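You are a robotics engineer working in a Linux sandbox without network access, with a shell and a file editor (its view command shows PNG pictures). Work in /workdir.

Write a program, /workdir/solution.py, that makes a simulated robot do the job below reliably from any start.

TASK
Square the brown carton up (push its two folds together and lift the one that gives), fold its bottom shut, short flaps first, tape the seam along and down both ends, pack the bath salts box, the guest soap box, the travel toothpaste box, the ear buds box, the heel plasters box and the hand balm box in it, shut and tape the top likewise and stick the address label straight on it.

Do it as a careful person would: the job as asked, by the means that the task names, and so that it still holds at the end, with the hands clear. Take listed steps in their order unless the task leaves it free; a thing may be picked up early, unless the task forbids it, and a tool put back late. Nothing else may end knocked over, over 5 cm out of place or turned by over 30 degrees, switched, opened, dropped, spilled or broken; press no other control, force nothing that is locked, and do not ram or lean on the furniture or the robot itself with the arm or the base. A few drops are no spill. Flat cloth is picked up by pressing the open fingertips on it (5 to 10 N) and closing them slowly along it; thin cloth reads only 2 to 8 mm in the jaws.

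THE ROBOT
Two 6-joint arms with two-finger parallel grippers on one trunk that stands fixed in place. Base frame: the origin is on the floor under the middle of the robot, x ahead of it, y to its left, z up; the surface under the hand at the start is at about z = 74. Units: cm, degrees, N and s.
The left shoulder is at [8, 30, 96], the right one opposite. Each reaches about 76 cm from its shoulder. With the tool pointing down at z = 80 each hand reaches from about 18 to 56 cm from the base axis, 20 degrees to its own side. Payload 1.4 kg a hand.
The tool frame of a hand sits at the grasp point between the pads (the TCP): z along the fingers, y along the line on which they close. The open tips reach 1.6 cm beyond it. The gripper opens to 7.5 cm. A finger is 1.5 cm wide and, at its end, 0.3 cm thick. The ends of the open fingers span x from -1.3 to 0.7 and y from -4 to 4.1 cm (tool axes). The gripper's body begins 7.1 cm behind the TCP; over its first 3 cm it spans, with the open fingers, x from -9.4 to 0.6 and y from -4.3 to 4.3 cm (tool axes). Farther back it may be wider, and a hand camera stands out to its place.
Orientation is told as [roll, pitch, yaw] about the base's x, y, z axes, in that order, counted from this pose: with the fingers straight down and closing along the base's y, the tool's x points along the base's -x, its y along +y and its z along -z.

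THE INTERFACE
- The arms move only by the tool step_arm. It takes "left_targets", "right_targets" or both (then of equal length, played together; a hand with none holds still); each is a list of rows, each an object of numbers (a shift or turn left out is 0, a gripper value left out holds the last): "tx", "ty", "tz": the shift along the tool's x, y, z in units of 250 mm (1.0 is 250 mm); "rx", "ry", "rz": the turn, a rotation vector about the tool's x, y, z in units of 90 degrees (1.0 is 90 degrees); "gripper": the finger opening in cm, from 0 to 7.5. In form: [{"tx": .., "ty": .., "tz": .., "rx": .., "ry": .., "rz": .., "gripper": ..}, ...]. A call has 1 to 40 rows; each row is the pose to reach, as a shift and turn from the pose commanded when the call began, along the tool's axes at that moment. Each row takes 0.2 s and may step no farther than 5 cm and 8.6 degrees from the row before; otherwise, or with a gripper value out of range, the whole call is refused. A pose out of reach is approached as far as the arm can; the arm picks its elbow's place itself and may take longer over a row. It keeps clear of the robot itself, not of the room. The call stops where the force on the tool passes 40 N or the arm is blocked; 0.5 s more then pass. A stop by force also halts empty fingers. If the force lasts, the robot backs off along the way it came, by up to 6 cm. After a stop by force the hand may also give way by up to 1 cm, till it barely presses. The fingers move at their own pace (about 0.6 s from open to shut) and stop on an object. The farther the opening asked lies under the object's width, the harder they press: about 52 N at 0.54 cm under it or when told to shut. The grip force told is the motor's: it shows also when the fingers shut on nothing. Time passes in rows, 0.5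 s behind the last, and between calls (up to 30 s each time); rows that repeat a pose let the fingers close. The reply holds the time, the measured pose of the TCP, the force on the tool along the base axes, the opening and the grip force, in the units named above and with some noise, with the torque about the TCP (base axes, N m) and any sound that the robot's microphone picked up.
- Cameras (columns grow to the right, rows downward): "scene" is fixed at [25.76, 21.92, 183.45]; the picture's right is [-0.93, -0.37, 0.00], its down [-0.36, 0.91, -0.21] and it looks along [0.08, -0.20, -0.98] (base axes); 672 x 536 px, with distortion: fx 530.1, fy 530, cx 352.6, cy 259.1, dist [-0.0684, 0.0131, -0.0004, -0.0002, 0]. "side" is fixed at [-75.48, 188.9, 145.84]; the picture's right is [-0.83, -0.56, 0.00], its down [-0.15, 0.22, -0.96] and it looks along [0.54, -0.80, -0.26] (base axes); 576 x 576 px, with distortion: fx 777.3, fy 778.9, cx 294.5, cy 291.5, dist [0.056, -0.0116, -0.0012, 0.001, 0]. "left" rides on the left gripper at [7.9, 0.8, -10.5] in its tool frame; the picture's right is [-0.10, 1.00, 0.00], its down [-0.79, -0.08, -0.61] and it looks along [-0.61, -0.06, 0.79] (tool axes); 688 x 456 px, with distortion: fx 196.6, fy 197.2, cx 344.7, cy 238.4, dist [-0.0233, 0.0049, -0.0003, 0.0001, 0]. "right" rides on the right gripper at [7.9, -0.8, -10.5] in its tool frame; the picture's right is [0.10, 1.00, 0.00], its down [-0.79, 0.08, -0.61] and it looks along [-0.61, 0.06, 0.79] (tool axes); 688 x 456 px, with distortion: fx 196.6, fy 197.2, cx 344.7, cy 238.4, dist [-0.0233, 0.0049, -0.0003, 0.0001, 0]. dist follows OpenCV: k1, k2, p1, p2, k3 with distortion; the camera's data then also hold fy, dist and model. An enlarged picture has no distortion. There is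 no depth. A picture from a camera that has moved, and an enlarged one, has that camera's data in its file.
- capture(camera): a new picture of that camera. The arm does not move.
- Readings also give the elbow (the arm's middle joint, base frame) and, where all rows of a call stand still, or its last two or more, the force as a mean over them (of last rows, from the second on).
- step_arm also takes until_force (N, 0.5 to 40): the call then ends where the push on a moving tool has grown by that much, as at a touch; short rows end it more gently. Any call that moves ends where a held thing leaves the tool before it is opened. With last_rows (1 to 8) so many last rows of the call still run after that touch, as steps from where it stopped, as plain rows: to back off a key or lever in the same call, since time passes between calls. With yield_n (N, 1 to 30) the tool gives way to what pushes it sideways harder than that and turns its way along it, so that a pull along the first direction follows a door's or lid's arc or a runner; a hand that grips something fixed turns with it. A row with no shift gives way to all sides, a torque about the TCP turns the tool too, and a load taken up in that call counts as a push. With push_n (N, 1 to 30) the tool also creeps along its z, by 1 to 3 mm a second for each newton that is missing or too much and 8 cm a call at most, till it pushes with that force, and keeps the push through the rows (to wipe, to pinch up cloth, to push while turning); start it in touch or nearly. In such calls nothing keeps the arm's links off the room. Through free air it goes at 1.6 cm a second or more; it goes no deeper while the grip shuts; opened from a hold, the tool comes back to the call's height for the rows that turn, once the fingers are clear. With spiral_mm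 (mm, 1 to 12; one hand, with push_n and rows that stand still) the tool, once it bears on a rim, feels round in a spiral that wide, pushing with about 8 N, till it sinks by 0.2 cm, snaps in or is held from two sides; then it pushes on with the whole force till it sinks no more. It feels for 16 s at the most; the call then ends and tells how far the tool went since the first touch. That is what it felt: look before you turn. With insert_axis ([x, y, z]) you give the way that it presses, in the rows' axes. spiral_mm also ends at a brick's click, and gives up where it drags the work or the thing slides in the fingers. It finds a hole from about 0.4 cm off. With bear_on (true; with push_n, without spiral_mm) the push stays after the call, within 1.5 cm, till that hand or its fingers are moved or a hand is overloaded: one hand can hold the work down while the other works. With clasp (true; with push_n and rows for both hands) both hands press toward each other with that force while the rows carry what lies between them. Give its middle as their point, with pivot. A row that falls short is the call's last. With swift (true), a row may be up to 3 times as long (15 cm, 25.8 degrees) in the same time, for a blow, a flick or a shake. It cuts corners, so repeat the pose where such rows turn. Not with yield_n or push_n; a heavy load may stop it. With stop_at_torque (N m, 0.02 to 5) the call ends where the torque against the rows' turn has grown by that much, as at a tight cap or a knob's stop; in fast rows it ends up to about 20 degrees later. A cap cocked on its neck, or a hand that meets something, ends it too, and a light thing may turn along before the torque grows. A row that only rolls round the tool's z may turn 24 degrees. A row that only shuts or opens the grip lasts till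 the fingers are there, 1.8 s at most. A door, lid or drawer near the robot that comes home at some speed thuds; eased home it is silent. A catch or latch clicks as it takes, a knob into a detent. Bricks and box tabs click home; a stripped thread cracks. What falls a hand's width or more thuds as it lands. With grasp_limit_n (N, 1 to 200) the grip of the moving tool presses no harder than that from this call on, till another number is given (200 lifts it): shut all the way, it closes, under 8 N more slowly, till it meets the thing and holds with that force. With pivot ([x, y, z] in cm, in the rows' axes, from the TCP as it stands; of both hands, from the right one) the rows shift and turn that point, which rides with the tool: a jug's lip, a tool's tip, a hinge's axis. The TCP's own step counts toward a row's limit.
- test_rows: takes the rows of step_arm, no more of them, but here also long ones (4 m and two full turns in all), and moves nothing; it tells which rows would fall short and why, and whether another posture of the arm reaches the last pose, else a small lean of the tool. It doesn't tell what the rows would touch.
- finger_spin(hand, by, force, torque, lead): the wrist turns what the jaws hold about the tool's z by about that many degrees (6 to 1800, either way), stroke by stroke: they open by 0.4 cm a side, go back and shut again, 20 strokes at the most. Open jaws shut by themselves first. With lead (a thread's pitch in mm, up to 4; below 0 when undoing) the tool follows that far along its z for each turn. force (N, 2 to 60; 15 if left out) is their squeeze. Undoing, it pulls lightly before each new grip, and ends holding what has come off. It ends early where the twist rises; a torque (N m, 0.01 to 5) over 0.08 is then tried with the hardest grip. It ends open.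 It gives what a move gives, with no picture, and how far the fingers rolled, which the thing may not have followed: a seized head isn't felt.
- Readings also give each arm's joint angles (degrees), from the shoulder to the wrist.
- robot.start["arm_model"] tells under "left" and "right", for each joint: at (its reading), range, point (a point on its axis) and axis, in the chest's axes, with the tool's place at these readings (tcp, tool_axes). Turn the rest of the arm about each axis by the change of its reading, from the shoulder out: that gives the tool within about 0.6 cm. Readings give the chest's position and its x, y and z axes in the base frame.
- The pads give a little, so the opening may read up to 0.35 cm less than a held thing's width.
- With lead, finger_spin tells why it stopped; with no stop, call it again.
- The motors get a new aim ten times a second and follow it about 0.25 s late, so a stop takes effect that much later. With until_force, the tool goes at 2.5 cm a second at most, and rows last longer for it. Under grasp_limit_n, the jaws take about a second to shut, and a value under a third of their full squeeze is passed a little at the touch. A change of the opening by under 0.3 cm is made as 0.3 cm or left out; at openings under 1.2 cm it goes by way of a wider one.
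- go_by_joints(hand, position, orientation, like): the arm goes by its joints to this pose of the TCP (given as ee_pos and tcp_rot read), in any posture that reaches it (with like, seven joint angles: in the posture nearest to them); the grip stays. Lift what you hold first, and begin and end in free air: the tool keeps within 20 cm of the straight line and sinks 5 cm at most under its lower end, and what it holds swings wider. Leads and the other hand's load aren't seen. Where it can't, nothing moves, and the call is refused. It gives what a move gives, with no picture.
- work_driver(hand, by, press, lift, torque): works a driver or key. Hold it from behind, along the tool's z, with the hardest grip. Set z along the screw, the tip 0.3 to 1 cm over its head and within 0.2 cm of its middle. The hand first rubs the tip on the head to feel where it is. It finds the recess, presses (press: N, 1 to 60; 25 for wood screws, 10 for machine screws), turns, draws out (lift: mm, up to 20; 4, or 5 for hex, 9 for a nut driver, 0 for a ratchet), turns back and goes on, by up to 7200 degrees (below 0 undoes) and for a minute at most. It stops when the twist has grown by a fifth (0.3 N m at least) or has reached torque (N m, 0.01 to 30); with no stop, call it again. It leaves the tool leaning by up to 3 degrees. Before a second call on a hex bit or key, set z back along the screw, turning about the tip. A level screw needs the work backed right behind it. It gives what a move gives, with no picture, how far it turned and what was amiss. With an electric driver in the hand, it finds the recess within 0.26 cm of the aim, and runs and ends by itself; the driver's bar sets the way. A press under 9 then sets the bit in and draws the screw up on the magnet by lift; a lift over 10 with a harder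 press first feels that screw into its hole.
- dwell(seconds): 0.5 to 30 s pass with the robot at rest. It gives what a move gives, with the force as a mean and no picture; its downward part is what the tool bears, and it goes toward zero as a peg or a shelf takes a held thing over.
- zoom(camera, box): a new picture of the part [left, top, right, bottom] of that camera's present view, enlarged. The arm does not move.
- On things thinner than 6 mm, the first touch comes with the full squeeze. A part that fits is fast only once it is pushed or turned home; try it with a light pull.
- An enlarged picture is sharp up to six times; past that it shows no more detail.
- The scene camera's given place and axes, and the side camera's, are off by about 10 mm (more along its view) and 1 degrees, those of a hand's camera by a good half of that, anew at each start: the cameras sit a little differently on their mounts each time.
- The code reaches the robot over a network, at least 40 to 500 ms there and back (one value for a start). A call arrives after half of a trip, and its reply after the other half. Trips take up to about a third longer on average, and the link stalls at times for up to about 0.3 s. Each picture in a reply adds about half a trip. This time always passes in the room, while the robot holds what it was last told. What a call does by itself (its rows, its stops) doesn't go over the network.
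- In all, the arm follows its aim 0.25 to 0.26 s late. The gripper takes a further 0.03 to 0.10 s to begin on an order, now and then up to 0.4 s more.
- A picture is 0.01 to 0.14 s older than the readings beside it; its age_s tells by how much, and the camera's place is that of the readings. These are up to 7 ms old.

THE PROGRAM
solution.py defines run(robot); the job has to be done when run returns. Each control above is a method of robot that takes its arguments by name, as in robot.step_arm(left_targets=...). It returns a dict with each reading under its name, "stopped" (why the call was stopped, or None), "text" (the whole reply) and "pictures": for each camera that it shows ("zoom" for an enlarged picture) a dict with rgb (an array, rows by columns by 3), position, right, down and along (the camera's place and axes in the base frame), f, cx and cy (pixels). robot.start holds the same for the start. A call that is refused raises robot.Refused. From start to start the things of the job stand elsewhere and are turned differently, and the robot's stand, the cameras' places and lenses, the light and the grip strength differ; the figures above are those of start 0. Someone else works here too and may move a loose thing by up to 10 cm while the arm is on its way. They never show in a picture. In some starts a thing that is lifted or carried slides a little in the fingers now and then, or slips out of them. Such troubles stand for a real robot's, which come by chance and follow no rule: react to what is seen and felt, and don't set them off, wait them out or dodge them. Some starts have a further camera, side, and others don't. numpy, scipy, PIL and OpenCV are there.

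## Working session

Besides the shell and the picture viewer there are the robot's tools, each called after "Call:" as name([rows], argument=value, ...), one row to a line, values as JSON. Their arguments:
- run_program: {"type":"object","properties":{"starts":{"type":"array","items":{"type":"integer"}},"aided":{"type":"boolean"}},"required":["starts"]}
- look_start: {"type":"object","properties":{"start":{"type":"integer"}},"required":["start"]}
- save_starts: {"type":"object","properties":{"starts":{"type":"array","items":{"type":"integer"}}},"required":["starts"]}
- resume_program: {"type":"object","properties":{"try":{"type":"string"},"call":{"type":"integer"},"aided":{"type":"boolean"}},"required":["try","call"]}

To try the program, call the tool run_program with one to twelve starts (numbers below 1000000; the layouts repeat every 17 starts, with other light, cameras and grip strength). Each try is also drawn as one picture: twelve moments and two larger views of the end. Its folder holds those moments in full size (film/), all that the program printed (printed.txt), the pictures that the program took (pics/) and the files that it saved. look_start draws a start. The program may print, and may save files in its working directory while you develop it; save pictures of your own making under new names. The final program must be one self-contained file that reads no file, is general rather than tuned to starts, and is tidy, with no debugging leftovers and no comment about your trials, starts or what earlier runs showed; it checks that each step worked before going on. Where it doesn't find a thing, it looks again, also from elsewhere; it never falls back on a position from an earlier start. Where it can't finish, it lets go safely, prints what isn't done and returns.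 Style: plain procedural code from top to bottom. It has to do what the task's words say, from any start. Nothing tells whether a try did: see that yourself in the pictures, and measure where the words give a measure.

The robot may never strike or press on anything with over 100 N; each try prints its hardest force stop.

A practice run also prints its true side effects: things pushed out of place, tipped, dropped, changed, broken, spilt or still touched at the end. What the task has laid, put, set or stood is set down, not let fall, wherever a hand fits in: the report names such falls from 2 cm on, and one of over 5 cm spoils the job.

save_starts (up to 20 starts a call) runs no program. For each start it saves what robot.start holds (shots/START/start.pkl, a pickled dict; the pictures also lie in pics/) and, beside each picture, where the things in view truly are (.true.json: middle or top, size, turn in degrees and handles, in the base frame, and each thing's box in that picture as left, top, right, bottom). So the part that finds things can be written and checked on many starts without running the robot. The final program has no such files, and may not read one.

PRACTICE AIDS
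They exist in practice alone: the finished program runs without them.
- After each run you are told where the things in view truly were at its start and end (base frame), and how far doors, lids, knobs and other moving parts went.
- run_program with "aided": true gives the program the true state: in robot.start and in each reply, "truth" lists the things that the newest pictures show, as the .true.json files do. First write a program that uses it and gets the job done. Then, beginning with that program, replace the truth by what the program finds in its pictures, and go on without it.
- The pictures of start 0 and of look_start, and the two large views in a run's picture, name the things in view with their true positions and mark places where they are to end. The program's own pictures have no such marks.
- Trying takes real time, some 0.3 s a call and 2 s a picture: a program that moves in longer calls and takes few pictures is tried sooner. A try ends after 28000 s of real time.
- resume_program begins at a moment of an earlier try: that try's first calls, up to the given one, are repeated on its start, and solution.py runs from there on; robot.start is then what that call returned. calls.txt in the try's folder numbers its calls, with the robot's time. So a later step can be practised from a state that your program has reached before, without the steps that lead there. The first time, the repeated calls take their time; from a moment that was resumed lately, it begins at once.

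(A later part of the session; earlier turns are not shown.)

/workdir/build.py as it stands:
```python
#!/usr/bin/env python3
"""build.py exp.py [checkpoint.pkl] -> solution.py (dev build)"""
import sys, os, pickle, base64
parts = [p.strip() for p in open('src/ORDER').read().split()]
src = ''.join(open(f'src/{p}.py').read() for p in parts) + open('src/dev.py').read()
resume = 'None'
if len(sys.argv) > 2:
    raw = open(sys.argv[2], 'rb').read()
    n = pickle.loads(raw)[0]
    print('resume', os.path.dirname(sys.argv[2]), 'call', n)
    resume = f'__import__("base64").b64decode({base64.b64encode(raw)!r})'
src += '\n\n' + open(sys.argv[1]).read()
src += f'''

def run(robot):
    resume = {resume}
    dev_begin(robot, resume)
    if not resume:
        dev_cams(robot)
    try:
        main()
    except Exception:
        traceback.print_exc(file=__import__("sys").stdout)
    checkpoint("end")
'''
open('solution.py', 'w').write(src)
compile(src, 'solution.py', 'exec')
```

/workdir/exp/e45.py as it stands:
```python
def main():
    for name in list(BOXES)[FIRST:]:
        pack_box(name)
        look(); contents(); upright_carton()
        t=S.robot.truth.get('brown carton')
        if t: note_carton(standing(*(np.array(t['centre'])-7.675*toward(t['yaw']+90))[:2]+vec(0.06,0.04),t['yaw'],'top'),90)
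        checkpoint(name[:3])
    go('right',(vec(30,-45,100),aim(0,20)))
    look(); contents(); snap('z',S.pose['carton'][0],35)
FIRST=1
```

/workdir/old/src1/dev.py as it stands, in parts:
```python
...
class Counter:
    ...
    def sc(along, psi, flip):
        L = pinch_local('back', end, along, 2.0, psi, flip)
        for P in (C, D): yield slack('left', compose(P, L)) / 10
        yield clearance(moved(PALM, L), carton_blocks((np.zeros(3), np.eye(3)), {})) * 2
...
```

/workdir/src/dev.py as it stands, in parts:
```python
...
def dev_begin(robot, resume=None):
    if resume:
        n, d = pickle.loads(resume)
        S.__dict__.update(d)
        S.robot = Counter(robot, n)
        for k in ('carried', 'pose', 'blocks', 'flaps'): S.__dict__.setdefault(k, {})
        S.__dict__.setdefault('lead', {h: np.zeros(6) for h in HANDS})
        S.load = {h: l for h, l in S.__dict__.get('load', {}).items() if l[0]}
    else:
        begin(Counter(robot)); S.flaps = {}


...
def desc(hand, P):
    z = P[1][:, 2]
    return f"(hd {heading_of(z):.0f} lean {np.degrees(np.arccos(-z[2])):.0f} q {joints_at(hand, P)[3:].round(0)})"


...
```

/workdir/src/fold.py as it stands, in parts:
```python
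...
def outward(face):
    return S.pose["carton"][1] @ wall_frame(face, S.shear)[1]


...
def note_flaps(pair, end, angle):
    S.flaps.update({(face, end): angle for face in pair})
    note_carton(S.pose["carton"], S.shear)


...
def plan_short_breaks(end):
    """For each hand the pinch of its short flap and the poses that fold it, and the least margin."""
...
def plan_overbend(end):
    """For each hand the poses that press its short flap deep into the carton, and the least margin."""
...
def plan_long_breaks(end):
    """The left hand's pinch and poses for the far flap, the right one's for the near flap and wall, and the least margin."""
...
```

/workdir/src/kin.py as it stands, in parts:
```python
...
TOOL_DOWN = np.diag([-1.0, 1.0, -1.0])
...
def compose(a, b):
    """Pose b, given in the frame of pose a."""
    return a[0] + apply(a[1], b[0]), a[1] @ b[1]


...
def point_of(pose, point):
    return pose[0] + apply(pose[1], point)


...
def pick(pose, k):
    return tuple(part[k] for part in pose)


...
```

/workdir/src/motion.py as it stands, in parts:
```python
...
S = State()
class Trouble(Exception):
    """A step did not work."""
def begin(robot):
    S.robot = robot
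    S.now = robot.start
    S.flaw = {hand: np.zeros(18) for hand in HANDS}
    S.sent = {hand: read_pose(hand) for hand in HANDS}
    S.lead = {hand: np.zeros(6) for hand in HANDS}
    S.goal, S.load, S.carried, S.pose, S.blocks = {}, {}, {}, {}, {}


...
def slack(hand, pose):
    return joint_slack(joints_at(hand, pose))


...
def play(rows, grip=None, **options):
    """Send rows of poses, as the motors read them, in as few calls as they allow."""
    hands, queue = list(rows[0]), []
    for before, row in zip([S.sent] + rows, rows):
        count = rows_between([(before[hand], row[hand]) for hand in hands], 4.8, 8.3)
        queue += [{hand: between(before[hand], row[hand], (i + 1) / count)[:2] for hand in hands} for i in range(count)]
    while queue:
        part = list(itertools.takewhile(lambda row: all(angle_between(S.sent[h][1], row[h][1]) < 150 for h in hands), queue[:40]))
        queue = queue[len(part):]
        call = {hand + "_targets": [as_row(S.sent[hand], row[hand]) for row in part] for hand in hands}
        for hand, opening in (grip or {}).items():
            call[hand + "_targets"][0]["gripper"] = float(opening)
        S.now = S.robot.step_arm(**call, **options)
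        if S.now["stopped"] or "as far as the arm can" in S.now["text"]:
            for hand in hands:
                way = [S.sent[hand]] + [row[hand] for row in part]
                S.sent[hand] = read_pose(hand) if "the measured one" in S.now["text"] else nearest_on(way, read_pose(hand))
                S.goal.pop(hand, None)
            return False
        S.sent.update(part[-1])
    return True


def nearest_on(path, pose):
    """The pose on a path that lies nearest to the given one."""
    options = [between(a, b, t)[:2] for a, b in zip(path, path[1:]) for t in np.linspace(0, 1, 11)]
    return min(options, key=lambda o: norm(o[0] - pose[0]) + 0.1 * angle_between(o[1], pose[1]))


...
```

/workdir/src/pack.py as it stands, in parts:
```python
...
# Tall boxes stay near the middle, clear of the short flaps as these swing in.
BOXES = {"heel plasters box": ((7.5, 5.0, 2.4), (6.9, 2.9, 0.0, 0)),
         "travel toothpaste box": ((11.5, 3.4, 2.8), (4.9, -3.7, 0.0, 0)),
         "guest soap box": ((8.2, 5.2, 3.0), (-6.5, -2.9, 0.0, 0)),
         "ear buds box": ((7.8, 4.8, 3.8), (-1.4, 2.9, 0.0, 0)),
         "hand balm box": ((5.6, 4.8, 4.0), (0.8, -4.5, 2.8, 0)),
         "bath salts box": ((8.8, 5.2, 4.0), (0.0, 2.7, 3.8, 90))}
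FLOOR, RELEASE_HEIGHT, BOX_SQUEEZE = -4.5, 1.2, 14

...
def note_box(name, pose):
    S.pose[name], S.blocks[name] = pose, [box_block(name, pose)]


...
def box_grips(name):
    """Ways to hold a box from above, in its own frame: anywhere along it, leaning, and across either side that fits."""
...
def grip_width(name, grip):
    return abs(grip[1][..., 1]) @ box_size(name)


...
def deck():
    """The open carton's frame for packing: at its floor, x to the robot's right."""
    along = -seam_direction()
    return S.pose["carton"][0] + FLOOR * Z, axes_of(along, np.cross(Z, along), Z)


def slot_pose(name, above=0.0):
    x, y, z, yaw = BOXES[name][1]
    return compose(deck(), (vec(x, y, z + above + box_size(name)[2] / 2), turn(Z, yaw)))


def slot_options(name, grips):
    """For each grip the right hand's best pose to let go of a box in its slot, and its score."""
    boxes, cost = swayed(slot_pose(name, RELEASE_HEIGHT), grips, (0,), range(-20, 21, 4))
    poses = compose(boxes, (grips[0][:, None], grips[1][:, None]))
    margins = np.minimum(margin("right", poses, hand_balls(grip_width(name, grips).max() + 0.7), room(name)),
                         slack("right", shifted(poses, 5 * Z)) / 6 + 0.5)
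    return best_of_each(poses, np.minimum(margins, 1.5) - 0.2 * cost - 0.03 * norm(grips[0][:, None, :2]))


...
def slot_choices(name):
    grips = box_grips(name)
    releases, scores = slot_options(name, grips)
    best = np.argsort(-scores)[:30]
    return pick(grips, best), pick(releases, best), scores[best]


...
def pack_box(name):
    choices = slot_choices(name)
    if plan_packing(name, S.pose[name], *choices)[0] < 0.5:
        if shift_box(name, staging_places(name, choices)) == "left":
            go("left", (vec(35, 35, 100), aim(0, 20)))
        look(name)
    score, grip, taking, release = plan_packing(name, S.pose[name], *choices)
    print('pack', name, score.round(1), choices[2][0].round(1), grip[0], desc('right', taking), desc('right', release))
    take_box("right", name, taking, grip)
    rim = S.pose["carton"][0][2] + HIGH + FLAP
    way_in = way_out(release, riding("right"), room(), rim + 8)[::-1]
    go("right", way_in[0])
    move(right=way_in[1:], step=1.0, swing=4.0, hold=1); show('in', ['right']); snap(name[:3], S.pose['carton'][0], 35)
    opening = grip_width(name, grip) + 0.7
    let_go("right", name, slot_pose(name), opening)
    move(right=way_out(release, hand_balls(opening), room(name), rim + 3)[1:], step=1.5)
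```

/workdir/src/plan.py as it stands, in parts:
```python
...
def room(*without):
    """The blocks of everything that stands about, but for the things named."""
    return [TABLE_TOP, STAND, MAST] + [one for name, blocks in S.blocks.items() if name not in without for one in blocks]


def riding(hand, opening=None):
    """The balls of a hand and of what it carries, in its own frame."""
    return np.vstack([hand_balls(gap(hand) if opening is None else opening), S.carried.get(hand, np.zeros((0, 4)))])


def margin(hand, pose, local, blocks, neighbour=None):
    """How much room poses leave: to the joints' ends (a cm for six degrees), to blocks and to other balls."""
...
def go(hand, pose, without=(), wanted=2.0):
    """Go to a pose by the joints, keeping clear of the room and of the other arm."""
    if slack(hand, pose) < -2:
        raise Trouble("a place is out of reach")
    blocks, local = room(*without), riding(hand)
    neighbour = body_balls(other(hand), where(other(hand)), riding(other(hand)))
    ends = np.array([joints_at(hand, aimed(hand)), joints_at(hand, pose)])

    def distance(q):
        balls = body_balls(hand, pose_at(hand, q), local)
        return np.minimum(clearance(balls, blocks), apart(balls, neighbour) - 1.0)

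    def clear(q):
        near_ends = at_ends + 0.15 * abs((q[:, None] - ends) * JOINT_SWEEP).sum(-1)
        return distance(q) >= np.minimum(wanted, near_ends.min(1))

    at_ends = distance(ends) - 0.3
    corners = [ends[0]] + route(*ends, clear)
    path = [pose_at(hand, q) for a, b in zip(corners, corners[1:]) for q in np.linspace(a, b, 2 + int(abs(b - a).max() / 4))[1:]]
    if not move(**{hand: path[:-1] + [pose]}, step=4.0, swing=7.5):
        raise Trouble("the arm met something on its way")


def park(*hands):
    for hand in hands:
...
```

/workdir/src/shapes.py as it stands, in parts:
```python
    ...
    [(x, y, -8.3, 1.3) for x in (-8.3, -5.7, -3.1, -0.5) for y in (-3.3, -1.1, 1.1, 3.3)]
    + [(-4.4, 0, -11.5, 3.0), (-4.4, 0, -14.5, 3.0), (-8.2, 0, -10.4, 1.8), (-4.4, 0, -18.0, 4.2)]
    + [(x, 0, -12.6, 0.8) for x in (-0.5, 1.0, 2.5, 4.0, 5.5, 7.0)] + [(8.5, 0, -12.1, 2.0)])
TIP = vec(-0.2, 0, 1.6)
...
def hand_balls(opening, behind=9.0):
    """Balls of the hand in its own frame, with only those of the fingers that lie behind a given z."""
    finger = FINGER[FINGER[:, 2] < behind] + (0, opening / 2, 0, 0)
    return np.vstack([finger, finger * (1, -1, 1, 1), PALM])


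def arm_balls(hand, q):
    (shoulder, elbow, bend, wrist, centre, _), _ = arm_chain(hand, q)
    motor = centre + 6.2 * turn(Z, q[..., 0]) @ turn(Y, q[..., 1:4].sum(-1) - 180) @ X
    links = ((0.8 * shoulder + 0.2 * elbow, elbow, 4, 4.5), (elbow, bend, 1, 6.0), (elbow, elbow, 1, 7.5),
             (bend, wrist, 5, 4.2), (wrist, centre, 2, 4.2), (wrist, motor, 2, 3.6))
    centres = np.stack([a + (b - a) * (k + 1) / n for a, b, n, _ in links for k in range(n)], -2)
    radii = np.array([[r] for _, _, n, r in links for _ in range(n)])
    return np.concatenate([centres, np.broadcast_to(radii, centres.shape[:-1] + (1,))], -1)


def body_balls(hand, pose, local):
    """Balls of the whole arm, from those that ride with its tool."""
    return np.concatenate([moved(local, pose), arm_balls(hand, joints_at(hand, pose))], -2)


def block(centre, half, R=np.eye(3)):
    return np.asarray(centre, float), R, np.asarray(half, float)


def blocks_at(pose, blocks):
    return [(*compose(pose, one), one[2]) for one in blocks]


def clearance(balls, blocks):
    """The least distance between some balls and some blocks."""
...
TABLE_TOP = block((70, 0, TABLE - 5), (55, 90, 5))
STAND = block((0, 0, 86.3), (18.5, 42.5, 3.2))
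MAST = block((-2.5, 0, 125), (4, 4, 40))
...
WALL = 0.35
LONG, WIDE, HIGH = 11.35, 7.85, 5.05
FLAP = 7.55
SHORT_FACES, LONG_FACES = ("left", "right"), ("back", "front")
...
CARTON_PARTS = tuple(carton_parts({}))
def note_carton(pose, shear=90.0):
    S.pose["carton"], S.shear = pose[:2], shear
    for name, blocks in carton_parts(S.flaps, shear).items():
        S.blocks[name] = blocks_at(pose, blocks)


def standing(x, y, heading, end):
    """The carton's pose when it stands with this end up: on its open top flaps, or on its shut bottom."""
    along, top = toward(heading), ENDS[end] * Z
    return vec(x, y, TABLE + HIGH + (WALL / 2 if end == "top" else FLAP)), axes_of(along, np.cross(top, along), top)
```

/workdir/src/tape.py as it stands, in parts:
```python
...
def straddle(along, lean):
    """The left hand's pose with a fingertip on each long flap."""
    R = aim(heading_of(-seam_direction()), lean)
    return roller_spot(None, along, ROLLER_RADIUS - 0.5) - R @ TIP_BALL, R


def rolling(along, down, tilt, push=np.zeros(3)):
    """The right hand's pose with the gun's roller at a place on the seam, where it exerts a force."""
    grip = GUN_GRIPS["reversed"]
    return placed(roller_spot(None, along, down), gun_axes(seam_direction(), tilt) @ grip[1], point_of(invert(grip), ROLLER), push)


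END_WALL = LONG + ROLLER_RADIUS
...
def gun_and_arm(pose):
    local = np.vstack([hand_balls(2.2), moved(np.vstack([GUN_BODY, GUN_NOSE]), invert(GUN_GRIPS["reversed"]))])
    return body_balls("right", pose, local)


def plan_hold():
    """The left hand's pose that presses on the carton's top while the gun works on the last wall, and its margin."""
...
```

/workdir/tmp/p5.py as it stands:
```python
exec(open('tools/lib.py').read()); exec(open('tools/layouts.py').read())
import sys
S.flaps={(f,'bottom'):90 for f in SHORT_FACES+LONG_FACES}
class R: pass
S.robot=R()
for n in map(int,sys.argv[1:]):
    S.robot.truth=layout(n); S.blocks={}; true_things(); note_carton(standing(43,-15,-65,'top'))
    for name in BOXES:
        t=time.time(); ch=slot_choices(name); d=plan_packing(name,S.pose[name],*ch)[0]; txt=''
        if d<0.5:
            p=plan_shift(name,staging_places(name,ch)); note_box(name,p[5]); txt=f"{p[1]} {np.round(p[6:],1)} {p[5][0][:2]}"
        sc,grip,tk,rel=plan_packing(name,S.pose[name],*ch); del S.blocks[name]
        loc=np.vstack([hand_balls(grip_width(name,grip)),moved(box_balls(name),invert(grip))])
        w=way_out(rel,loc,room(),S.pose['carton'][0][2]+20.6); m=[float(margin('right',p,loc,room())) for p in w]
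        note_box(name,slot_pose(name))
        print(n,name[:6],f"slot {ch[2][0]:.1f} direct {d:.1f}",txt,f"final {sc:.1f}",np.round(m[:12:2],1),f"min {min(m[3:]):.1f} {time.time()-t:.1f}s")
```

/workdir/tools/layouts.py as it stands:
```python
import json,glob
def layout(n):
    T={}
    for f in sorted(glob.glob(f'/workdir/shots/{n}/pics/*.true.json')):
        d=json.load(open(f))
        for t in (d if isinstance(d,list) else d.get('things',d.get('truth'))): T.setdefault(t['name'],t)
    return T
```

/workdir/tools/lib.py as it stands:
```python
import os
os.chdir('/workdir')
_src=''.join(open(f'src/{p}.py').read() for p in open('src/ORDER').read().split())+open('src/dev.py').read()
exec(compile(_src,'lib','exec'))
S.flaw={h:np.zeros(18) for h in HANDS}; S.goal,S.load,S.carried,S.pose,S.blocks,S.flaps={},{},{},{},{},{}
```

View /workdir/tmp/a.png

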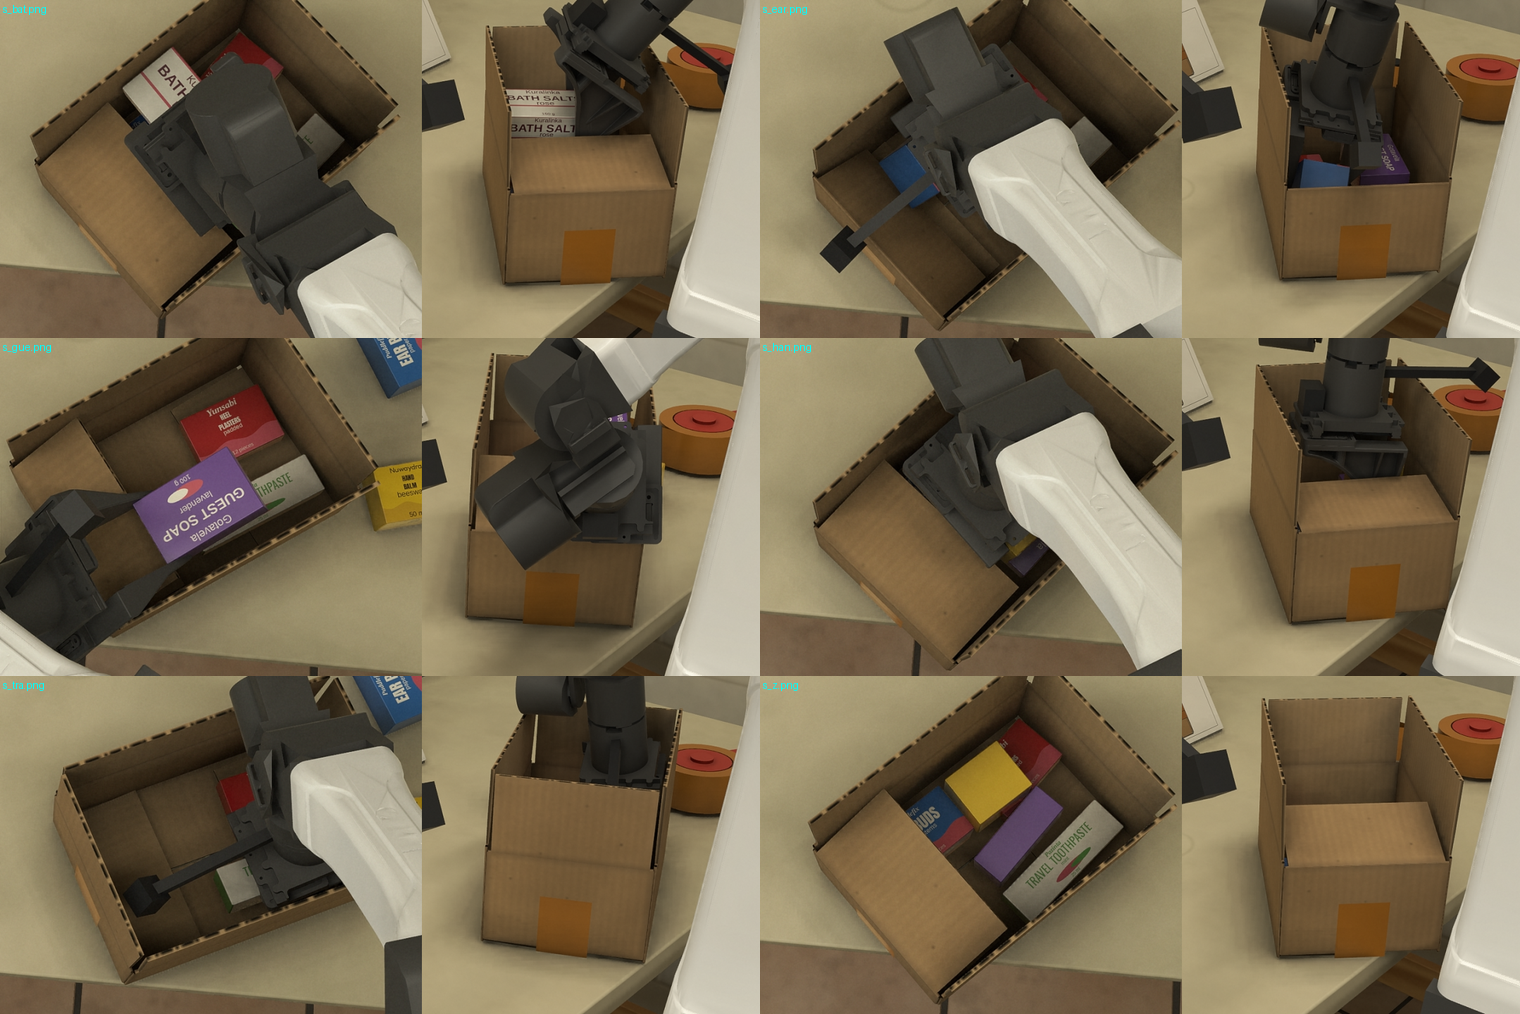

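```bash
cd /workdir && python3 - <<'EOF'
s=open('src/shapes.py').read()
s=s.replace("motor = centre + 6.2 *","motor = centre + 6.5 *").replace("(wrist, centre, 2, 4.2), (wrist, motor, 2, 3.6))","(wrist, centre, 2, 3.9), (wrist, motor, 2, 3.1), (centre, motor, 2, 3.1))").replace("(-4.4, 0, -18.0, 4.2)]","(-4.4, 0, -17.0, 3.6)]")
open('src/shapes.py','w').write(s)
s=open('src/pack.py').read()
s=s.replace('''def slot_options(name, grips):''','''def shaft(*without):
    """The room's blocks, with the open carton's walls and flaps made thick outward."""
    rim = HIGH + FLAP - FLOOR
    walls = [block(side * (inner + 4) + rim / 2 * Z, 16 * (1 - abs(side) - Z) + 4 * abs(side) + rim / 2 * Z)
             for axis, inner in ((X, LONG - WALL), (Y, WIDE - WALL)) for side in (axis, -axis)]
    return room(*CARTON_PARTS, *without) + blocks_at(deck(), walls)


def slot_options(name, grips):''').replace("+ 0.7), room(name)),","+ 0.7), shaft(name)),").replace('riding("right"), room(), rim','riding("right"), shaft(), rim').replace("hand_balls(opening), room(name), rim","hand_balls(opening), shaft(name), rim").replace("range(-20, 21, 4))\n    poses = compose(boxes","range(-24, 25, 4))\n    poses = compose(boxes")
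open('src/pack.py','w').write(s)
EOF
cat > tmp/p7.py <<'EOF'
exec(open('tools/lib.py').read())
S.flaps={(f,'bottom'):90 for f in SHORT_FACES+LONG_FACES}
names=list(BOXES)
for spot in ((43,-15,-65),(43,-15,-45),(43,-15,-85),(43,-15,-30),(43,-15,20)):
    note_carton(standing(*spot,'top')); print(spot)
    for i,x,z,yaw in ((0,6.9,0,0),(0,-6.9,0,0),(1,4.9,0,0),(1,-4.9,0,0),(2,6.5,0,0),(2,-6.5,0,0),(3,-1.4,0,0),(3,1.4,0,0),(4,0,2.8,0)):
        n=names[i]; row=[]
        for y in (-4.4,-3.6,-2.9,-2.2,2.9,3.6,4.4):
            BOXES[n]=(BOXES[n][0],(x,y,z,yaw)); g=box_grips(n); P,sc=slot_options(n,g); k=sc.argmax()
            row.append(f"{y}:{float(margin('right',pick(P,k),hand_balls(grip_width(n,pick(g,k))+0.7),shaft())):4.1f}")
        print('  ',n[:4],x,*row)
EOF
python3 tmp/p7.py | cut -c1-90
```

```text
(43, -15, -65)
   heel 6.9 -4.4:-0.9 -3.6:-0.7 -2.9:-0.1 -2.2: 0.1 2.9: 1.0 3.6: 0.7 4.4:-0.0
   heel -6.9 -4.4:-1.0 -3.6:-0.7 -2.9:-0.2 -2.2: 0.1 2.9: 1.0 3.6: 0.7 4.4:-0.0
   trav 4.9 -4.4:-0.1 -3.6: 0.2 -2.9: 0.3 -2.2: 0.4 2.9: 1.1 3.6: 1.1 4.4: 0.9
   trav -4.9 -4.4:-0.1 -3.6: 0.2 -2.9: 0.3 -2.2: 0.4 2.9: 1.0 3.6: 1.1 4.4: 0.9
   gues 6.5 -4.4:-0.9 -3.6:-0.2 -2.9:-0.0 -2.2: 0.4 2.9: 0.9 3.6: 0.7 4.4: 0.0
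   gues -6.5 -4.4:-0.9 -3.6:-0.4 -2.9:-0.0 -2.2: 0.2 2.9: 0.8 3.6: 0.8 4.4: 0.0
   ear  -1.4 -4.4:-0.4 -3.6: 0.2 -2.9: 0.4 -2.2: 0.6 2.9: 1.1 3.6: 0.9 4.4: 0.5
   ear  1.4 -4.4:-0.2 -3.6: 0.2 -2.9: 0.4 -2.2: 0.6 2.9: 1.1 3.6: 0.9 4.4: 0.5
   hand 0 -4.4: 1.5 -3.6: 1.2 -2.9: 1.2 -2.2: 1.4 2.9: 1.3 3.6: 1.0 4.4: 0.5
(43, -15, -45)
   heel 6.9 -4.4:-0.5 -3.6:-0.2 -2.9: 0.0 -2.2: 0.5 2.9: 0.8 3.6: 0.7 4.4:-0.0
   heel -6.9 -4.4:-0.8 -3.6:-0.6 -2.9:-0.3 -2.2: 0.1 2.9: 0.2 3.6: 0.2 4.4: 0.0
   trav 4.9 -4.4:-0.1 -3.6: 0.4 -2.9: 0.6 -2.2: 0.9 2.9: 1.1 3.6: 1.1 4.4: 0.9
   trav -4.9 -4.4:-0.2 -3.6: 0.2 -2.9: 0.3 -2.2: 0.6 2.9: 0.6 3.6: 0.6 4.4: 0.6
   gues 6.5 -4.4:-0.4 -3.6:-0.2 -2.9: 0.4 -2.2: 0.5 2.9: 0.8 3.6: 0.6 4.4: 0.0
   gues -6.5 -4.4:-0.8 -3.6:-0.5 -2.9:-0.0 -2.2: 0.0 2.9: 0.4 3.6: 0.4 4.4: 0.0
   ear  -1.4 -4.4:-0.1 -3.6: 0.2 -2.9: 0.2 -2.2: 0.6 2.9: 1.0 3.6: 0.9 4.4: 0.5
   ear  1.4 -4.4: 0.0 -3.6: 0.3 -2.9: 0.4 -2.2: 0.6 2.9: 1.1 3.6: 0.9 4.4: 0.5
   hand 0 -4.4: 1.5 -3.6: 1.2 -2.9: 1.2 -2.2: 1.4 2.9: 1.3 3.6: 1.0 4.4: 0.5
(43, -15, -85)
   heel 6.9 -4.4:-0.7 -3.6:-0.6 -2.9:-0.3 -2.2: 0.1 2.9: 0.7 3.6: 0.7 4.4:-0.0
   heel -6.9 -4.4:-0.9 -3.6:-0.2 -2.9:-0.0 -2.2: 0.2 2.9: 0.8 3.6: 0.7 4.4:-0.0
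   trav 4.9 -4.4:-0.2 -3.6: 0.2 -2.9: 0.3 -2.2: 0.5 2.9: 0.6 3.6: 0.7 4.4: 0.6
   trav -4.9 -4.4:-0.1 -3.6: 0.2 -2.9: 0.4 -2.2: 0.7 2.9: 1.1 3.6: 1.1 4.4: 0.9
   gues 6.5 -4.4:-0.7 -3.6:-0.6 -2.9:-0.0 -2.2: 0.0 2.9: 0.5 3.6: 0.5 4.4: 0.0
   gues -6.5 -4.4:-0.4 -3.6:-0.2 -2.9: 0.3 -2.2: 0.4 2.9: 0.8 3.6: 0.6 4.4: 0.0
   ear  -1.4 -4.4:-0.0 -3.6: 0.3 -2.9: 0.4 -2.2: 0.6 2.9: 1.1 3.6: 0.9 4.4: 0.5
   ear  1.4 -4.4:-0.1 -3.6: 0.2 -2.9: 0.2 -2.2: 0.6 2.9: 1.1 3.6: 0.9 4.4: 0.5
   hand 0 -4.4: 1.5 -3.6: 1.2 -2.9: 1.2 -2.2: 1.4 2.9: 1.3 3.6: 1.0 4.4: 0.5
(43, -15, -30)
   heel 6.9 -4.4:-0.4 -3.6: 0.3 -2.9: 0.4 -2.2: 0.7 2.9: 0.8 3.6: 0.7 4.4:-0.0
   heel -6.9 -4.4:-1.0 -3.6:-0.5 -2.9:-0.4 -2.2:-0.3 2.9:-0.5 3.6:-0.7 4.4:-0.8
   trav 4.9 -4.4: 0.4 -3.6: 0.4 -2.9: 1.1 -2.2: 1.1 2.9: 1.1 3.6: 1.1 4.4: 0.6
   trav -4.9 -4.4:-0.3 -3.6:-0.3 -2.9:-0.0 -2.2: 0.1 2.9: 0.4 3.6: 0.4 4.4: 0.3
   gues 6.5 -4.4:-0.1 -3.6: 0.4 -2.9: 0.5 -2.2: 0.8 2.9: 0.8 3.6: 0.5 4.4: 0.0
   gues -6.5 -4.4:-0.8 -3.6:-0.5 -2.9:-0.2 -2.2:-0.0 2.9:-0.2 3.6:-0.4 4.4:-0.6
   ear  -1.4 -4.4:-0.0 -3.6: 0.1 -2.9: 0.5 -2.2: 0.5 2.9: 0.6 3.6: 0.6 4.4: 0.5
   ear  1.4 -4.4: 0.3 -3.6: 0.4 -2.9: 0.6 -2.2: 0.6 2.9: 0.8 3.6: 0.8 4.4: 0.5
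   hand 0 -4.4: 1.5 -3.6: 1.2 -2.9: 1.2 -2.2: 1.4 2.9: 1.3 3.6: 1.0 4.4: 0.5
(43, -15, 20)
   heel 6.9 -4.4:-1.2 -3.6:-1.2 -2.9:-0.9 -2.2:-0.8 2.9:-0.9 3.6:-1.2 4.4:-1.1
   heel -6.9 -4.4:-0.0 -3.6: 0.7 -2.9: 1.0 -2.2: 1.1 2.9: 1.0 3.6: 0.7 4.4:-0.0
   trav 4.9 -4.4:-0.4 -3.6:-0.4 -2.9:-0.3 -2.2:-0.3 2.9:-0.3 3.6:-0.4 4.4:-0.3
   trav -4.9 -4.4: 0.8 -3.6: 1.1 -2.9: 1.1 -2.2: 1.1 2.9: 1.1 3.6: 1.1 4.4: 0.8
   gues 6.5 -4.4:-1.1 -3.6:-0.9 -2.9:-0.5 -2.2:-0.3 2.9:-0.5 3.6:-0.9 4.4:-1.1
   gues -6.5 -4.4: 0.0 -3.6: 0.8 -2.9: 0.9 -2.2: 0.9 2.9: 0.9 3.6: 0.8 4.4: 0.0
   ear  -1.4 -4.4: 0.3 -3.6: 0.6 -2.9: 0.6 -2.2: 0.6 2.9: 0.6 3.6: 0.6 4.4: 0.3
   ear  1.4 -4.4: 0.3 -3.6: 0.5 -2.9: 0.5 -2.2: 0.5 2.9: 0.5 3.6: 0.5 4.4: 0.3
   hand 0 -4.4: 1.5 -3.6: 1.2 -2.9: 1.2 -2.2: 1.4 2.9: 1.2 3.6: 1.2 4.4: 1.5
```

```bash
cd /workdir && python3 - <<'EOF'
s=open('src/pack.py').read()
a=s.index('BOXES = {'); b=s.index('FLOOR, RELEASE')
s=s[:a]+'''BOXES = {"heel plasters box": ((7.5, 5.0, 2.4), (7.0, 3.5, 0.0, 0)),
         "travel toothpaste box": ((11.5, 3.4, 2.8), (-4.8, -3.1, 0.0, 0)),
         "guest soap box": ((8.2, 5.2, 3.0), (6.5, -2.3, 0.0, 0)),
         "bath salts box": ((8.8, 5.2, 4.0), (-1.1, 3.5, 0.0, 0)),
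         "hand balm box": ((5.6, 4.8, 4.0), (-0.7, -4.2, 2.8, 0)),
         "ear buds box": ((7.8, 4.8, 3.8), (-0.5, 3.1, 4.0, 90))}
'''+s[b:]
open('src/pack.py','w').write(s)
s=open('src/motion.py').read()
s=s.replace('''                S.goal.pop(hand, None)
            return False''','''                S.goal.pop(hand, None)
                S.unsure.add(hand)
            return False''').replace("    S.goal, S.load,","    S.unsure = set()\n    S.goal, S.load,")
s=s.replace('''def nearest_on(''','''def reset_aim(hand):
    """After a stop it is not known just where the motors aim; in free air, tell them anew."""
    p, R = S.sent[hand]
    angles = Rotation.from_matrix(R @ TOOL_DOWN).as_euler("xyz", degrees=True)
    try:
        S.now = S.robot.go_by_joints(hand=hand, position=list(map(float, p)), orientation=list(map(float, angles)))
        S.unsure.discard(hand)
    except S.robot.Refused:
        pass


def nearest_on(''')
open('src/motion.py','w').write(s)
s=open('src/plan.py').read()
s=s.replace('''        raise Trouble("the arm met something on its way")
''','''        raise Trouble("the arm met something on its way")
    if hand in S.unsure:
        reset_aim(hand)
''')
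open('src/plan.py','w').write(s)
s=open('src/dev.py').read()
s=s.replace("        S.__dict__.setdefault('lead',","        S.__dict__.setdefault('unsure', set())\n        S.__dict__.setdefault('lead',")
open('src/dev.py','w').write(s)
EOF
sed -i 's/^FIRST=1/FIRST=0/; s/^def main():/def main():\n    if not FIRST: note_carton(standing(43.4,-14.7,-65,"top"),90); S.unsure={"left","right"}/' exp/e45.py
sed -i 's/loc,room()/loc,shaft()/g' tmp/p5.py; python3 tmp/p5.py 5 && python3 build.py exp/e45.py runs/064_start5/ck_spot.pkl
```

```text
5 heel p slot 0.6 direct -6.4 left [1.5 1.4 1. ] [40.  3.] final 1.0 [0.2 0.6 0.7 1.2 2.4 2.8] min 0.7 0.9s
5 travel slot 0.2 direct -6.4 left [-0.1  1.2  1. ] [40.  7.] final 1.0 [0.3 0.6 1.4 2.4 2.7 2.6] min 1.0 0.7s
5 guest  slot -0.1 direct -6.4 left [1.5 1.3 1. ] [40.  7.] final 1.0 [0.2 0.6 0.8 1.8 2.5 2.8] min 0.6 1.3s
5 bath s slot 0.6 direct -6.4 left [1.5 1.5 1. ] [40.  7.] final 1.0 [-0.1  1.4  2.1  2.2  2.8  2.9] min 2.0 1.0s
5 hand b slot 1.5 direct -1.2 right [ 1.5  1.5 -0.1] [40.  3.] final -0.1 [0.9 1.8 2.6 2.5 2.5 2.9] min 2.5 2.1s
5 ear bu slot -0.9 direct 1.0  final 1.0 [-0.8  1.   2.6  2.7  2.7  2.8] min 1.9 0.2s
resume runs/064_start5 call 272
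```

```bash
cd /workdir && cat > tmp/p8.py <<'EOF'
exec(open('tools/lib.py').read())
S.flaps={(f,'bottom'):90 for f in SHORT_FACES+LONG_FACES}
note_carton(standing(43,-15,-65,'top'))
for n in BOXES:
    g,P,sc=slot_choices(n); p=pick(P,0); B=body_balls('right',p,hand_balls(grip_width(n,pick(g,0))+0.7)); bl=shaft(n)
    D=np.array([[clearance(b[None],[one]) for one in bl] for b in B]); i,j=np.unravel_index(D.argmin(),D.shape)
    print(n,sc[[0,5,15,29]].round(2),desc('right',p),point_of(pick(g,0),TIP),'ball',i,len(B),'block',j,len(bl),D.min().round(2),slack('right',p).round(), grip_width(n,g).max(), grip_width(n,box_grips(n)).max())
    note_box(n,slot_pose(n))
EOF
python3 tmp/p8.py
```

```text
heel plasters box [ 0.56  0.21 -0.02 -0.45] (hd -40 lean 41 q [10. 35. 87.]) [ 0.   0.  -0.2] ball 14 82 block 5 7 0.75 31.0 5.000000000000001 5.000000000000001
travel toothpaste box [ 0.16 -0.08 -0.17 -0.42] (hd 168 lean 10 q [ 52.  -6. -87.]) [ 2.83 -0.    0.  ] ball 79 82 block 6 8 0.32 31.0 3.4000000000000012 3.4000000000000012
guest soap box [-0.11 -0.15 -0.55 -0.59] (hd -72 lean 30 q [44. 30. 85.]) [0.  0.  0.1] ball 33 82 block 8 9 -0.05 33.0 5.200000000000001 5.200000000000001
bath salts box [ 0.64  0.27 -0.09 -0.68] (hd 57 lean 23 q [ 19. -16.  78.]) [-0.97  0.    0.6 ] ball 17 82 block 8 10 0.82 40.0 5.200000000000001 5.200000000000001
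hand balm box [1.47 1.18 0.2  0.03] (hd -155 lean 6 q [58.  0. -2.]) [-0.  -0.9  0.6] ball 56 82 block 9 11 1.64 30.0 5.6000000000000005 5.6000000000000005
ear buds box [-0.87 -1.23 -1.87 -2.62] (hd 25 lean 12 q [41. -0. -2.]) [-2.4  0.   0.5] ball 18 82 block 10 12 -0.78 47.0 4.8 4.800000000000001
```

```bash
cd /workdir && python3 - <<'EOF'
s=open('src/pack.py').read()
s=s.replace("side * (inner + 4) + rim / 2 * Z, 16 * (1 - abs(side) - Z) + 4 * abs(side) + rim / 2 * Z)","side * (inner + 1.2) + rim / 2 * Z, (LONG + WIDE - inner + 1) * (1 - abs(side) - Z) + 1.2 * abs(side) + rim / 2 * Z)")
s=s.replace("range(-24, 25, 4))\n    poses = compose(boxes","range(-24, 25, 3))\n    poses = compose(boxes")
open('src/pack.py','w').write(s)
EOF
python3 tmp/p8.py | cut -c1-130; python3 tmp/p5.py 5 && python3 build.py exp/e45.py runs/064_start5/ck_spot.pkl
```

```text
heel plasters box [ 0.62  0.31 -0.02 -0.45] (hd -39 lean 41 q [ 8. 35. 87.]) [ 0.   0.  -0.2] ball 0 82 block 5 7 0.82 31.0 5.0000
travel toothpaste box [ 0.24 -0.09 -0.21 -0.4 ] (hd 160 lean 8 q [ 49.  -6. -87.]) [ 2.83 -0.    0.  ] ball 14 82 block 7 8 0.38 3
guest soap box [-0.15 -0.23 -0.44 -0.56] (hd -75 lean 31 q [47. 30. 85.]) [0.  0.  0.1] ball 0 82 block 3 9 -0.07 33.0 5.200000000
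bath salts box [ 0.75  0.35 -0.09 -0.65] (hd 56 lean 24 q [ 17. -16.  78.]) [-0.97  0.    0.6 ] ball 56 82 block 6 10 0.95 40.0 5.
hand balm box [1.5  1.48 0.94 0.07] (hd 25 lean 6 q [43. -0. -2.]) [0.  0.3 0.6] ball 51 82 block 10 11 1.56 45.0 5.60000000000000
ear buds box [ 0.32 -0.5  -0.93 -1.51] (hd 25 lean 24 q [22. -1. -2.]) [-2.4  0.   0.5] ball 62 82 block 11 12 0.42 64.0 4.8 4.800
5 heel p slot 0.6 direct -6.4 left [1.5 1.4 1. ] [40.  3.] final 1.0 [0.2 0.6 0.7 1.  1.9 2.5] min 0.7 0.7s
5 travel slot 0.2 direct -6.4 left [-0.1  1.2  1. ] [40.  7.] final 1.0 [0.4 0.6 1.4 2.7 2.5 2.6] min 1.0 0.7s
5 guest  slot -0.1 direct -6.4 left [1.5 1.3 1. ] [40.  7.] final 1.0 [0.2 0.6 0.8 1.6 2.5 2.6] min 0.6 1.1s
5 bath s slot 0.8 direct -6.4 left [1.5 1.5 1. ] [40.  7.] final 1.0 [-0.1  1.4  2.1  2.2  2.5  2.7] min 1.9 0.8s
5 hand b slot 1.5 direct -1.2 right [1.5 1.5 1. ] [40.  7.] final 1.0 [0.9 2.2 2.5 2.5 2.5 2.8] min 2.5 1.6s
5 ear bu slot 0.3 direct 1.0  final 1.0 [0.4 1.  2.6 2.7 2.7 2.8] min 1.9 0.2s
resume runs/064_start5 call 272
```

```bash
cd /workdir && sed -i 's/(-0.5, 3.1, 4.0, 90)/(-0.5, 2.9, 4.0, 90)/; s/(-0.7, -4.2, 2.8, 0)/(-0.7, -4.3, 2.8, 0)/' src/pack.py && python3 build.py exp/e45.py runs/064_start5/ck_spot.pkl
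```

```text
resume runs/064_start5 call 272
```

Call:
resume_program(try="runs/064_start5", call=272, aided=true)

```text
start 5: the program ran to its end; ended at 948 s after 139 calls; force stops 0; side effects: none; picture: runs/068_start5/film.png
truly, at the start (base frame, cm): brown carton middle [50.3, 3.5, 74.2], turned -90.0 degrees; bath salts box middle [52.3, 31.6, 76.0], turned -140.0 degrees; brown carton inside top [45.8, 3.5, 81.8], turned -90.0 degrees; guest soap box middle [43.6, 20.6, 75.5], turned 149.0 degrees; travel toothpaste box middle [70.2, 3.2, 75.4], turned -93.0 degrees; ear buds box middle [60.4, -30.4, 75.9], turned 28.0 degrees; heel plasters box middle [54.5, 46.1, 75.2], turned -149.0 degrees; hand balm box middle [46.7, -31.2, 76.0], turned -75.0 degrees; address label middle [69.8, 25.5, 81.5], turned -74.0 degrees; brown carton back bottom flap middle [41.3, -11.5, 75.1], turned to 0.0 degrees (shut 90.0, open 0.0); brown carton right bottom flap middle [41.7, -15.0, 74.4], turned to -0.0 degrees (shut 90.0, open 0.0); brown carton back wall middle [50.2, -11.5, 75.1], turned to 178.0 degrees (shut 90.0, open 0.0); brown carton front bottom flap middle [41.4, 3.5, 74.2], turned to 0.0 degrees (shut 90.0, open 0.0); brown carton left bottom flap middle [41.8, 7.0, 74.8], turned to 0.0 degrees (shut 90.0, open 0.0); brown carton left wall middle [50.3, 7.0, 74.8], turned to 2.0 degrees (shut 90.0, open 0.0); brown carton back top flap middle [59.1, -11.5, 75.1], turned to 0.0 degrees (shut 90.0, open 0.0)
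truly, at the end (base frame, cm): brown carton middle [50.2, -11.3, 79.2], turned -65.0 degrees; bath salts box middle [45.5, -12.3, 76.6], turned -63.0 degrees; guest soap box middle [43.5, -21.4, 76.2], turned 116.0 degrees; travel toothpaste box middle [38.8, -11.5, 76.2], turned 114.0 degrees; ear buds box middle [45.9, -12.8, 80.5], turned 24.0 degrees; heel plasters box middle [49.4, -19.7, 75.9], turned -67.0 degrees; hand balm box middle [38.5, -16.0, 79.3], turned -65.0 degrees; address label middle [69.8, 25.5, 81.5], turned -74.0 degrees; red tape gun middle [45.7, -49.8, 76.9], turned 62.0 degrees; brown carton right top flap middle [48.1, -25.0, 87.7], turned to -0.1 degrees (shut 90.0, open 0.0); brown carton back top flap middle [36.6, -18.3, 88.1], turned to 0.6 degrees (shut 90.0, open 0.0); brown carton right wall middle [48.1, -25.0, 79.2], turned to 87.4 degrees (shut 90.0, open 0.0); brown carton back wall middle [36.6, -18.3, 79.2], turned to 92.6 degrees (shut 90.0, open 0.0); brown carton right bottom flap middle [46.3, -21.6, 74.6], turned to 89.9 degrees (shut 90.0, open 0.0); brown carton back bottom flap middle [40.0, -16.7, 74.2], turned to 90.2 degrees (shut 90.0, open 0.0); brown carton front top flap middle [50.2, -11.3, 88.1], turned to -0.1 degrees (shut 90.0, open 0.0)
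truly, parts that move: brown carton back bottom flap turns from 90 (shut) to 0 (open) degrees: 0 at the start, 0 to 90.3 on the way, 90.2 at the end; brown carton right bottom flap turns from 90 (shut) to 0 (open) degrees: -0 at the start, -0 to 90 on the way, 89.9 at the end; brown carton back wall turns from 90 (shut) to 0 (open) degrees: 178 at the start, 92.6 to 178 on the way, 92.6 at the end; brown carton front bottom flap turns from 90 (shut) to 0 (open) degrees: 0 at the start, 0 to 90.2 on the way, 90.2 at the end; brown carton left bottom flap turns from 90 (shut) to 0 (open) degrees: 0 at the start, 0 to 91.2 on the way, 89.9 at the end; brown carton left wall turns from 90 (shut) to 0 (open) degrees: 2 at the start, 2 to 87.4 on the way, 87.4 at the end; brown carton back top flap turns from 90 (shut) to 0 (open) degrees: 0 at the start, 0 to 0.6 on the way, 0.6 at the end; brown carton right top flap turns from 90 (shut) to 0 (open) degrees: -0.1 at the start, -0.1 to -0.1 on the way, -0.1 at the end
bath s [39.7, 7.1, 76.0] 139.0 0
pack bath salts box 1.0 0.8 [-0.83  0.    2.21] (hd -41 lean 12 q [ 67.  11. -84.]) (hd 56 lean 24 q [ 20. -17.  79.])
361 at r tip=[40.5 6.5 76.9] lag=[-0.1 0. -0.3] F=[ 0. -0. 2.] gap=7.0
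363 up r tip=[40.3 6.1 79.7] lag=[0.1 0.3 0.9] F=[-1. -2. -4.] gap=5.13
11.6
366 in r tip=[ 44.9 -11.6 77.9] lag=[0.5 0.3 0.6] F=[1. 2. 1.] gap=5.13
   in heel p [7.3 3.3 1.2] -2.0 0
   in travel [-4.7 -2.8  1.4] 0.0 0
   in guest  [ 6.3 -2.7  1.5] 1.0 0
   in bath s [-1.1  2.9  1.9] 2.0 3
  carton [50.2, -11.3, 79.2] -65.0 90 None model [ 43.3  -14.5   79.22] -65.0
== checkpoint bat at call 371 t=847.7
shift hand balm box right [0.4 1.5 1. ] (hd 136 lean 12 q [ 72.  -8. -19.]) (hd -30 lean 6 q [ 61.   5. -95.]) [40.  7. 76.]
375 at r tip=[ 47.6 -31.1 76.7] lag=[ 0. -0. -0.1] F=[-0. -0. 2.] gap=7.04
377 up r tip=[ 47.4 -31.1 80. ] lag=[0.1 0. 0.6] F=[ 0. -0. -3.] gap=5.85
11.1
  look hand b [39.1, 7.2, 76.0] 60.0 0
pack hand balm box 1.0 1.5 [-0.   0.1  2.2] (hd 0 lean 0 q [ 63.  -1. -97.]) (hd 0 lean 0 q [54. -1. -2.])
386 at r tip=[38.7 7.5 76.8] lag=[ 0.1 -0.1 -0.2] F=[-2. -1. 3.] gap=7.04
388 up r tip=[38.5 7.1 79.8] lag=[0.3 0.2 0.8] F=[ 2. 4. -3.] gap=5.51
12.0
390 in r tip=[ 39.4 -15.5 81.3] lag=[ 0. -0. 0.] F=[-6. -2. 0.] gap=5.51
   in heel p [7.3 3.3 1.2] -2.0 0
   in travel [-4.6 -2.8  1.6] -1.0 5
   in guest  [ 6.3 -2.7  1.5] 1.0 0
   in bath s [-1.1  2.9  1.9] 2.0 3
   in hand b [-0.7 -5.   4.6] 0.0 7
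  carton [50.2, -11.3, 79.2] -65.0 90 None model [ 43.3  -14.5   79.22] -65.0
== checkpoint han at call 395 t=913.1
pack ear buds box 1.0 0.4 [-3.23  0.    1.88] (hd 28 lean 24 q [ 36. -13. -29.]) (hd 25 lean 24 q [24. -2. -2.])
398 at r tip=[ 58.3 -31.7 76.6] lag=[ 0.  0.1 -0.2] F=[ 0. -0. 2.] gap=7.0
400 up r tip=[ 57.9 -31.6 79.7] lag=[0.4 0.1 0.7] F=[-0. -0. -2.] gap=4.69
12.1
402 in r tip=[ 43.4 -14.  82.2] lag=[0.1 0.1 0.1] F=[-0. 0. 2.] gap=4.69
   in heel p [7.3 3.3 1.2] -2.0 0
   in travel [-4.6 -2.8  1.5] -1.0 5
   in guest  [ 6.3 -2.7  1.5] 1.0 0
   in bath s [-1.1  2.9  1.9] 2.0 3
   in hand b [-0.7 -5.   4.6] 0.0 7
   in ear bu [-0.4  3.1  5.8] 89.0 3
  carton [50.2, -11.3, 79.2] -65.0 90 None model [ 43.3  -14.5   79.22] -65.0
== checkpoint ear at call 407 t=943.8
   in heel p [7.3 3.3 1.2] -2.0 0
   in travel [-4.6 -2.8  1.5] -1.0 5
   in guest  [ 6.3 -2.7  1.5] 1.0 0
   in bath s [-1.1  2.9  1.9] 2.0 3
   in hand b [-0.7 -5.   4.6] 0.0 7
   in ear bu [-0.4  3.1  5.8] 89.0 3
== checkpoint end at call 411 t=947.3
```

```bash
cd /workdir && cat > tmp/m.py <<'EOF'
exec(open('tools/lib.py').read())
import sys
def report(end,spot):
    S.flaps={(f,'bottom'):90 for f in SHORT_FACES+LONG_FACES} if end=='top' else {}
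    note_carton(standing(*spot,end)); o=[]
    if end=='bottom': o.append(f"short {plan_short_breaks(end)[2]:.1f}")
    o.append(f"over {plan_overbend(end)[1]:.1f}")
    note_flaps(SHORT_FACES,end,88); o.append(f"long {plan_long_breaks(end)[4]:.1f}")
    note_flaps(LONG_FACES,end,90); o.append(f"hold {plan_hold()[0]:.1f}")
    st=[(-END_WALL-2.5,4.2,10),(-END_WALL,4.2,10),(-END_WALL-0.5,-1,10),(1,0,10),(9.5,0,30),(END_WALL+1,-1,55),(END_WALL,7.5,55),(END_WALL,7.5,27),(END_WALL+4,5,27)]
    o.append("slack "+" ".join(f"{slack('right',rolling(*s)):.0f}" for s in st))
    o.append("clear "+" ".join(f"{clearance(gun_and_arm(rolling(*s)),[TABLE_TOP,STAND,MAST]):.1f}" for s in st[5:]))
    o.append(f"strad {float(margin('left',straddle(6,50),hand_balls(7.5,0),room(*CARTON_PARTS),gun_and_arm(rolling(1,0,10)))):.1f}")
    print(end,spot,*o)
for a in sys.argv[1:]:
    e,*s=a.split(','); report({'b':'bottom','t':'top'}[e],tuple(map(float,s)))
EOF
python3 tmp/m.py b,49,-7,-24 b,48,-6,-25 b,47,-6,-30 t,50,-6,-25 t,51,-6,-25 t,48,-6,-25 t,50,-7,-30 t,43,-15,-65 t,44,-3,-60
```

```text
bottom (49.0, -7.0, -24.0) short 1.6 over 0.1 long 2.2 hold 3.3 slack 30 31 31 41 48 33 19 33 37 clear 6.8 6.5 12.0 11.7 strad 3.6
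bottom (48.0, -6.0, -25.0) short 1.5 over 0.2 long 2.0 hold 3.9 slack 32 33 33 44 49 35 22 34 38 clear 5.5 5.9 11.9 11.8 strad 3.6
bottom (47.0, -6.0, -30.0) short -0.1 over -0.1 long 2.0 hold 2.3 slack 36 38 38 52 50 41 28 36 41 clear 4.2 5.1 11.0 10.9 strad 3.6
top (50.0, -6.0, -25.0) over 0.2 long 2.5 hold 3.9 slack 31 33 33 43 37 25 9 26 27 clear 7.4 0.2 2.9 5.4 strad 3.6
top (51.0, -6.0, -25.0) over 0.2 long 2.5 hold 3.4 slack 31 33 32 43 38 25 10 27 28 clear 8.0 0.8 2.9 5.4 strad 3.6
top (48.0, -6.0, -25.0) over 0.2 long 2.0 hold 3.9 slack 32 33 33 44 34 24 9 23 25 clear 5.5 0.1 2.9 5.4 strad 3.6
top (50.0, -7.0, -30.0) over -0.1 long 2.0 hold 2.7 slack 35 36 36 49 38 29 12 27 30 clear 7.0 0.5 2.9 5.4 strad 3.6
top (43.0, -15.0, -65.0) over 0.6 long 0.1 hold -2.1 slack 39 36 45 37 45 28 29 38 40 clear 4.8 1.6 2.9 4.8 strad 3.6
top (44.0, -3.0, -60.0) over 0.1 long 1.1 hold -2.7 slack 45 44 53 51 45 29 30 44 40 clear 2.9 1.4 2.9 4.8 strad 3.6
```

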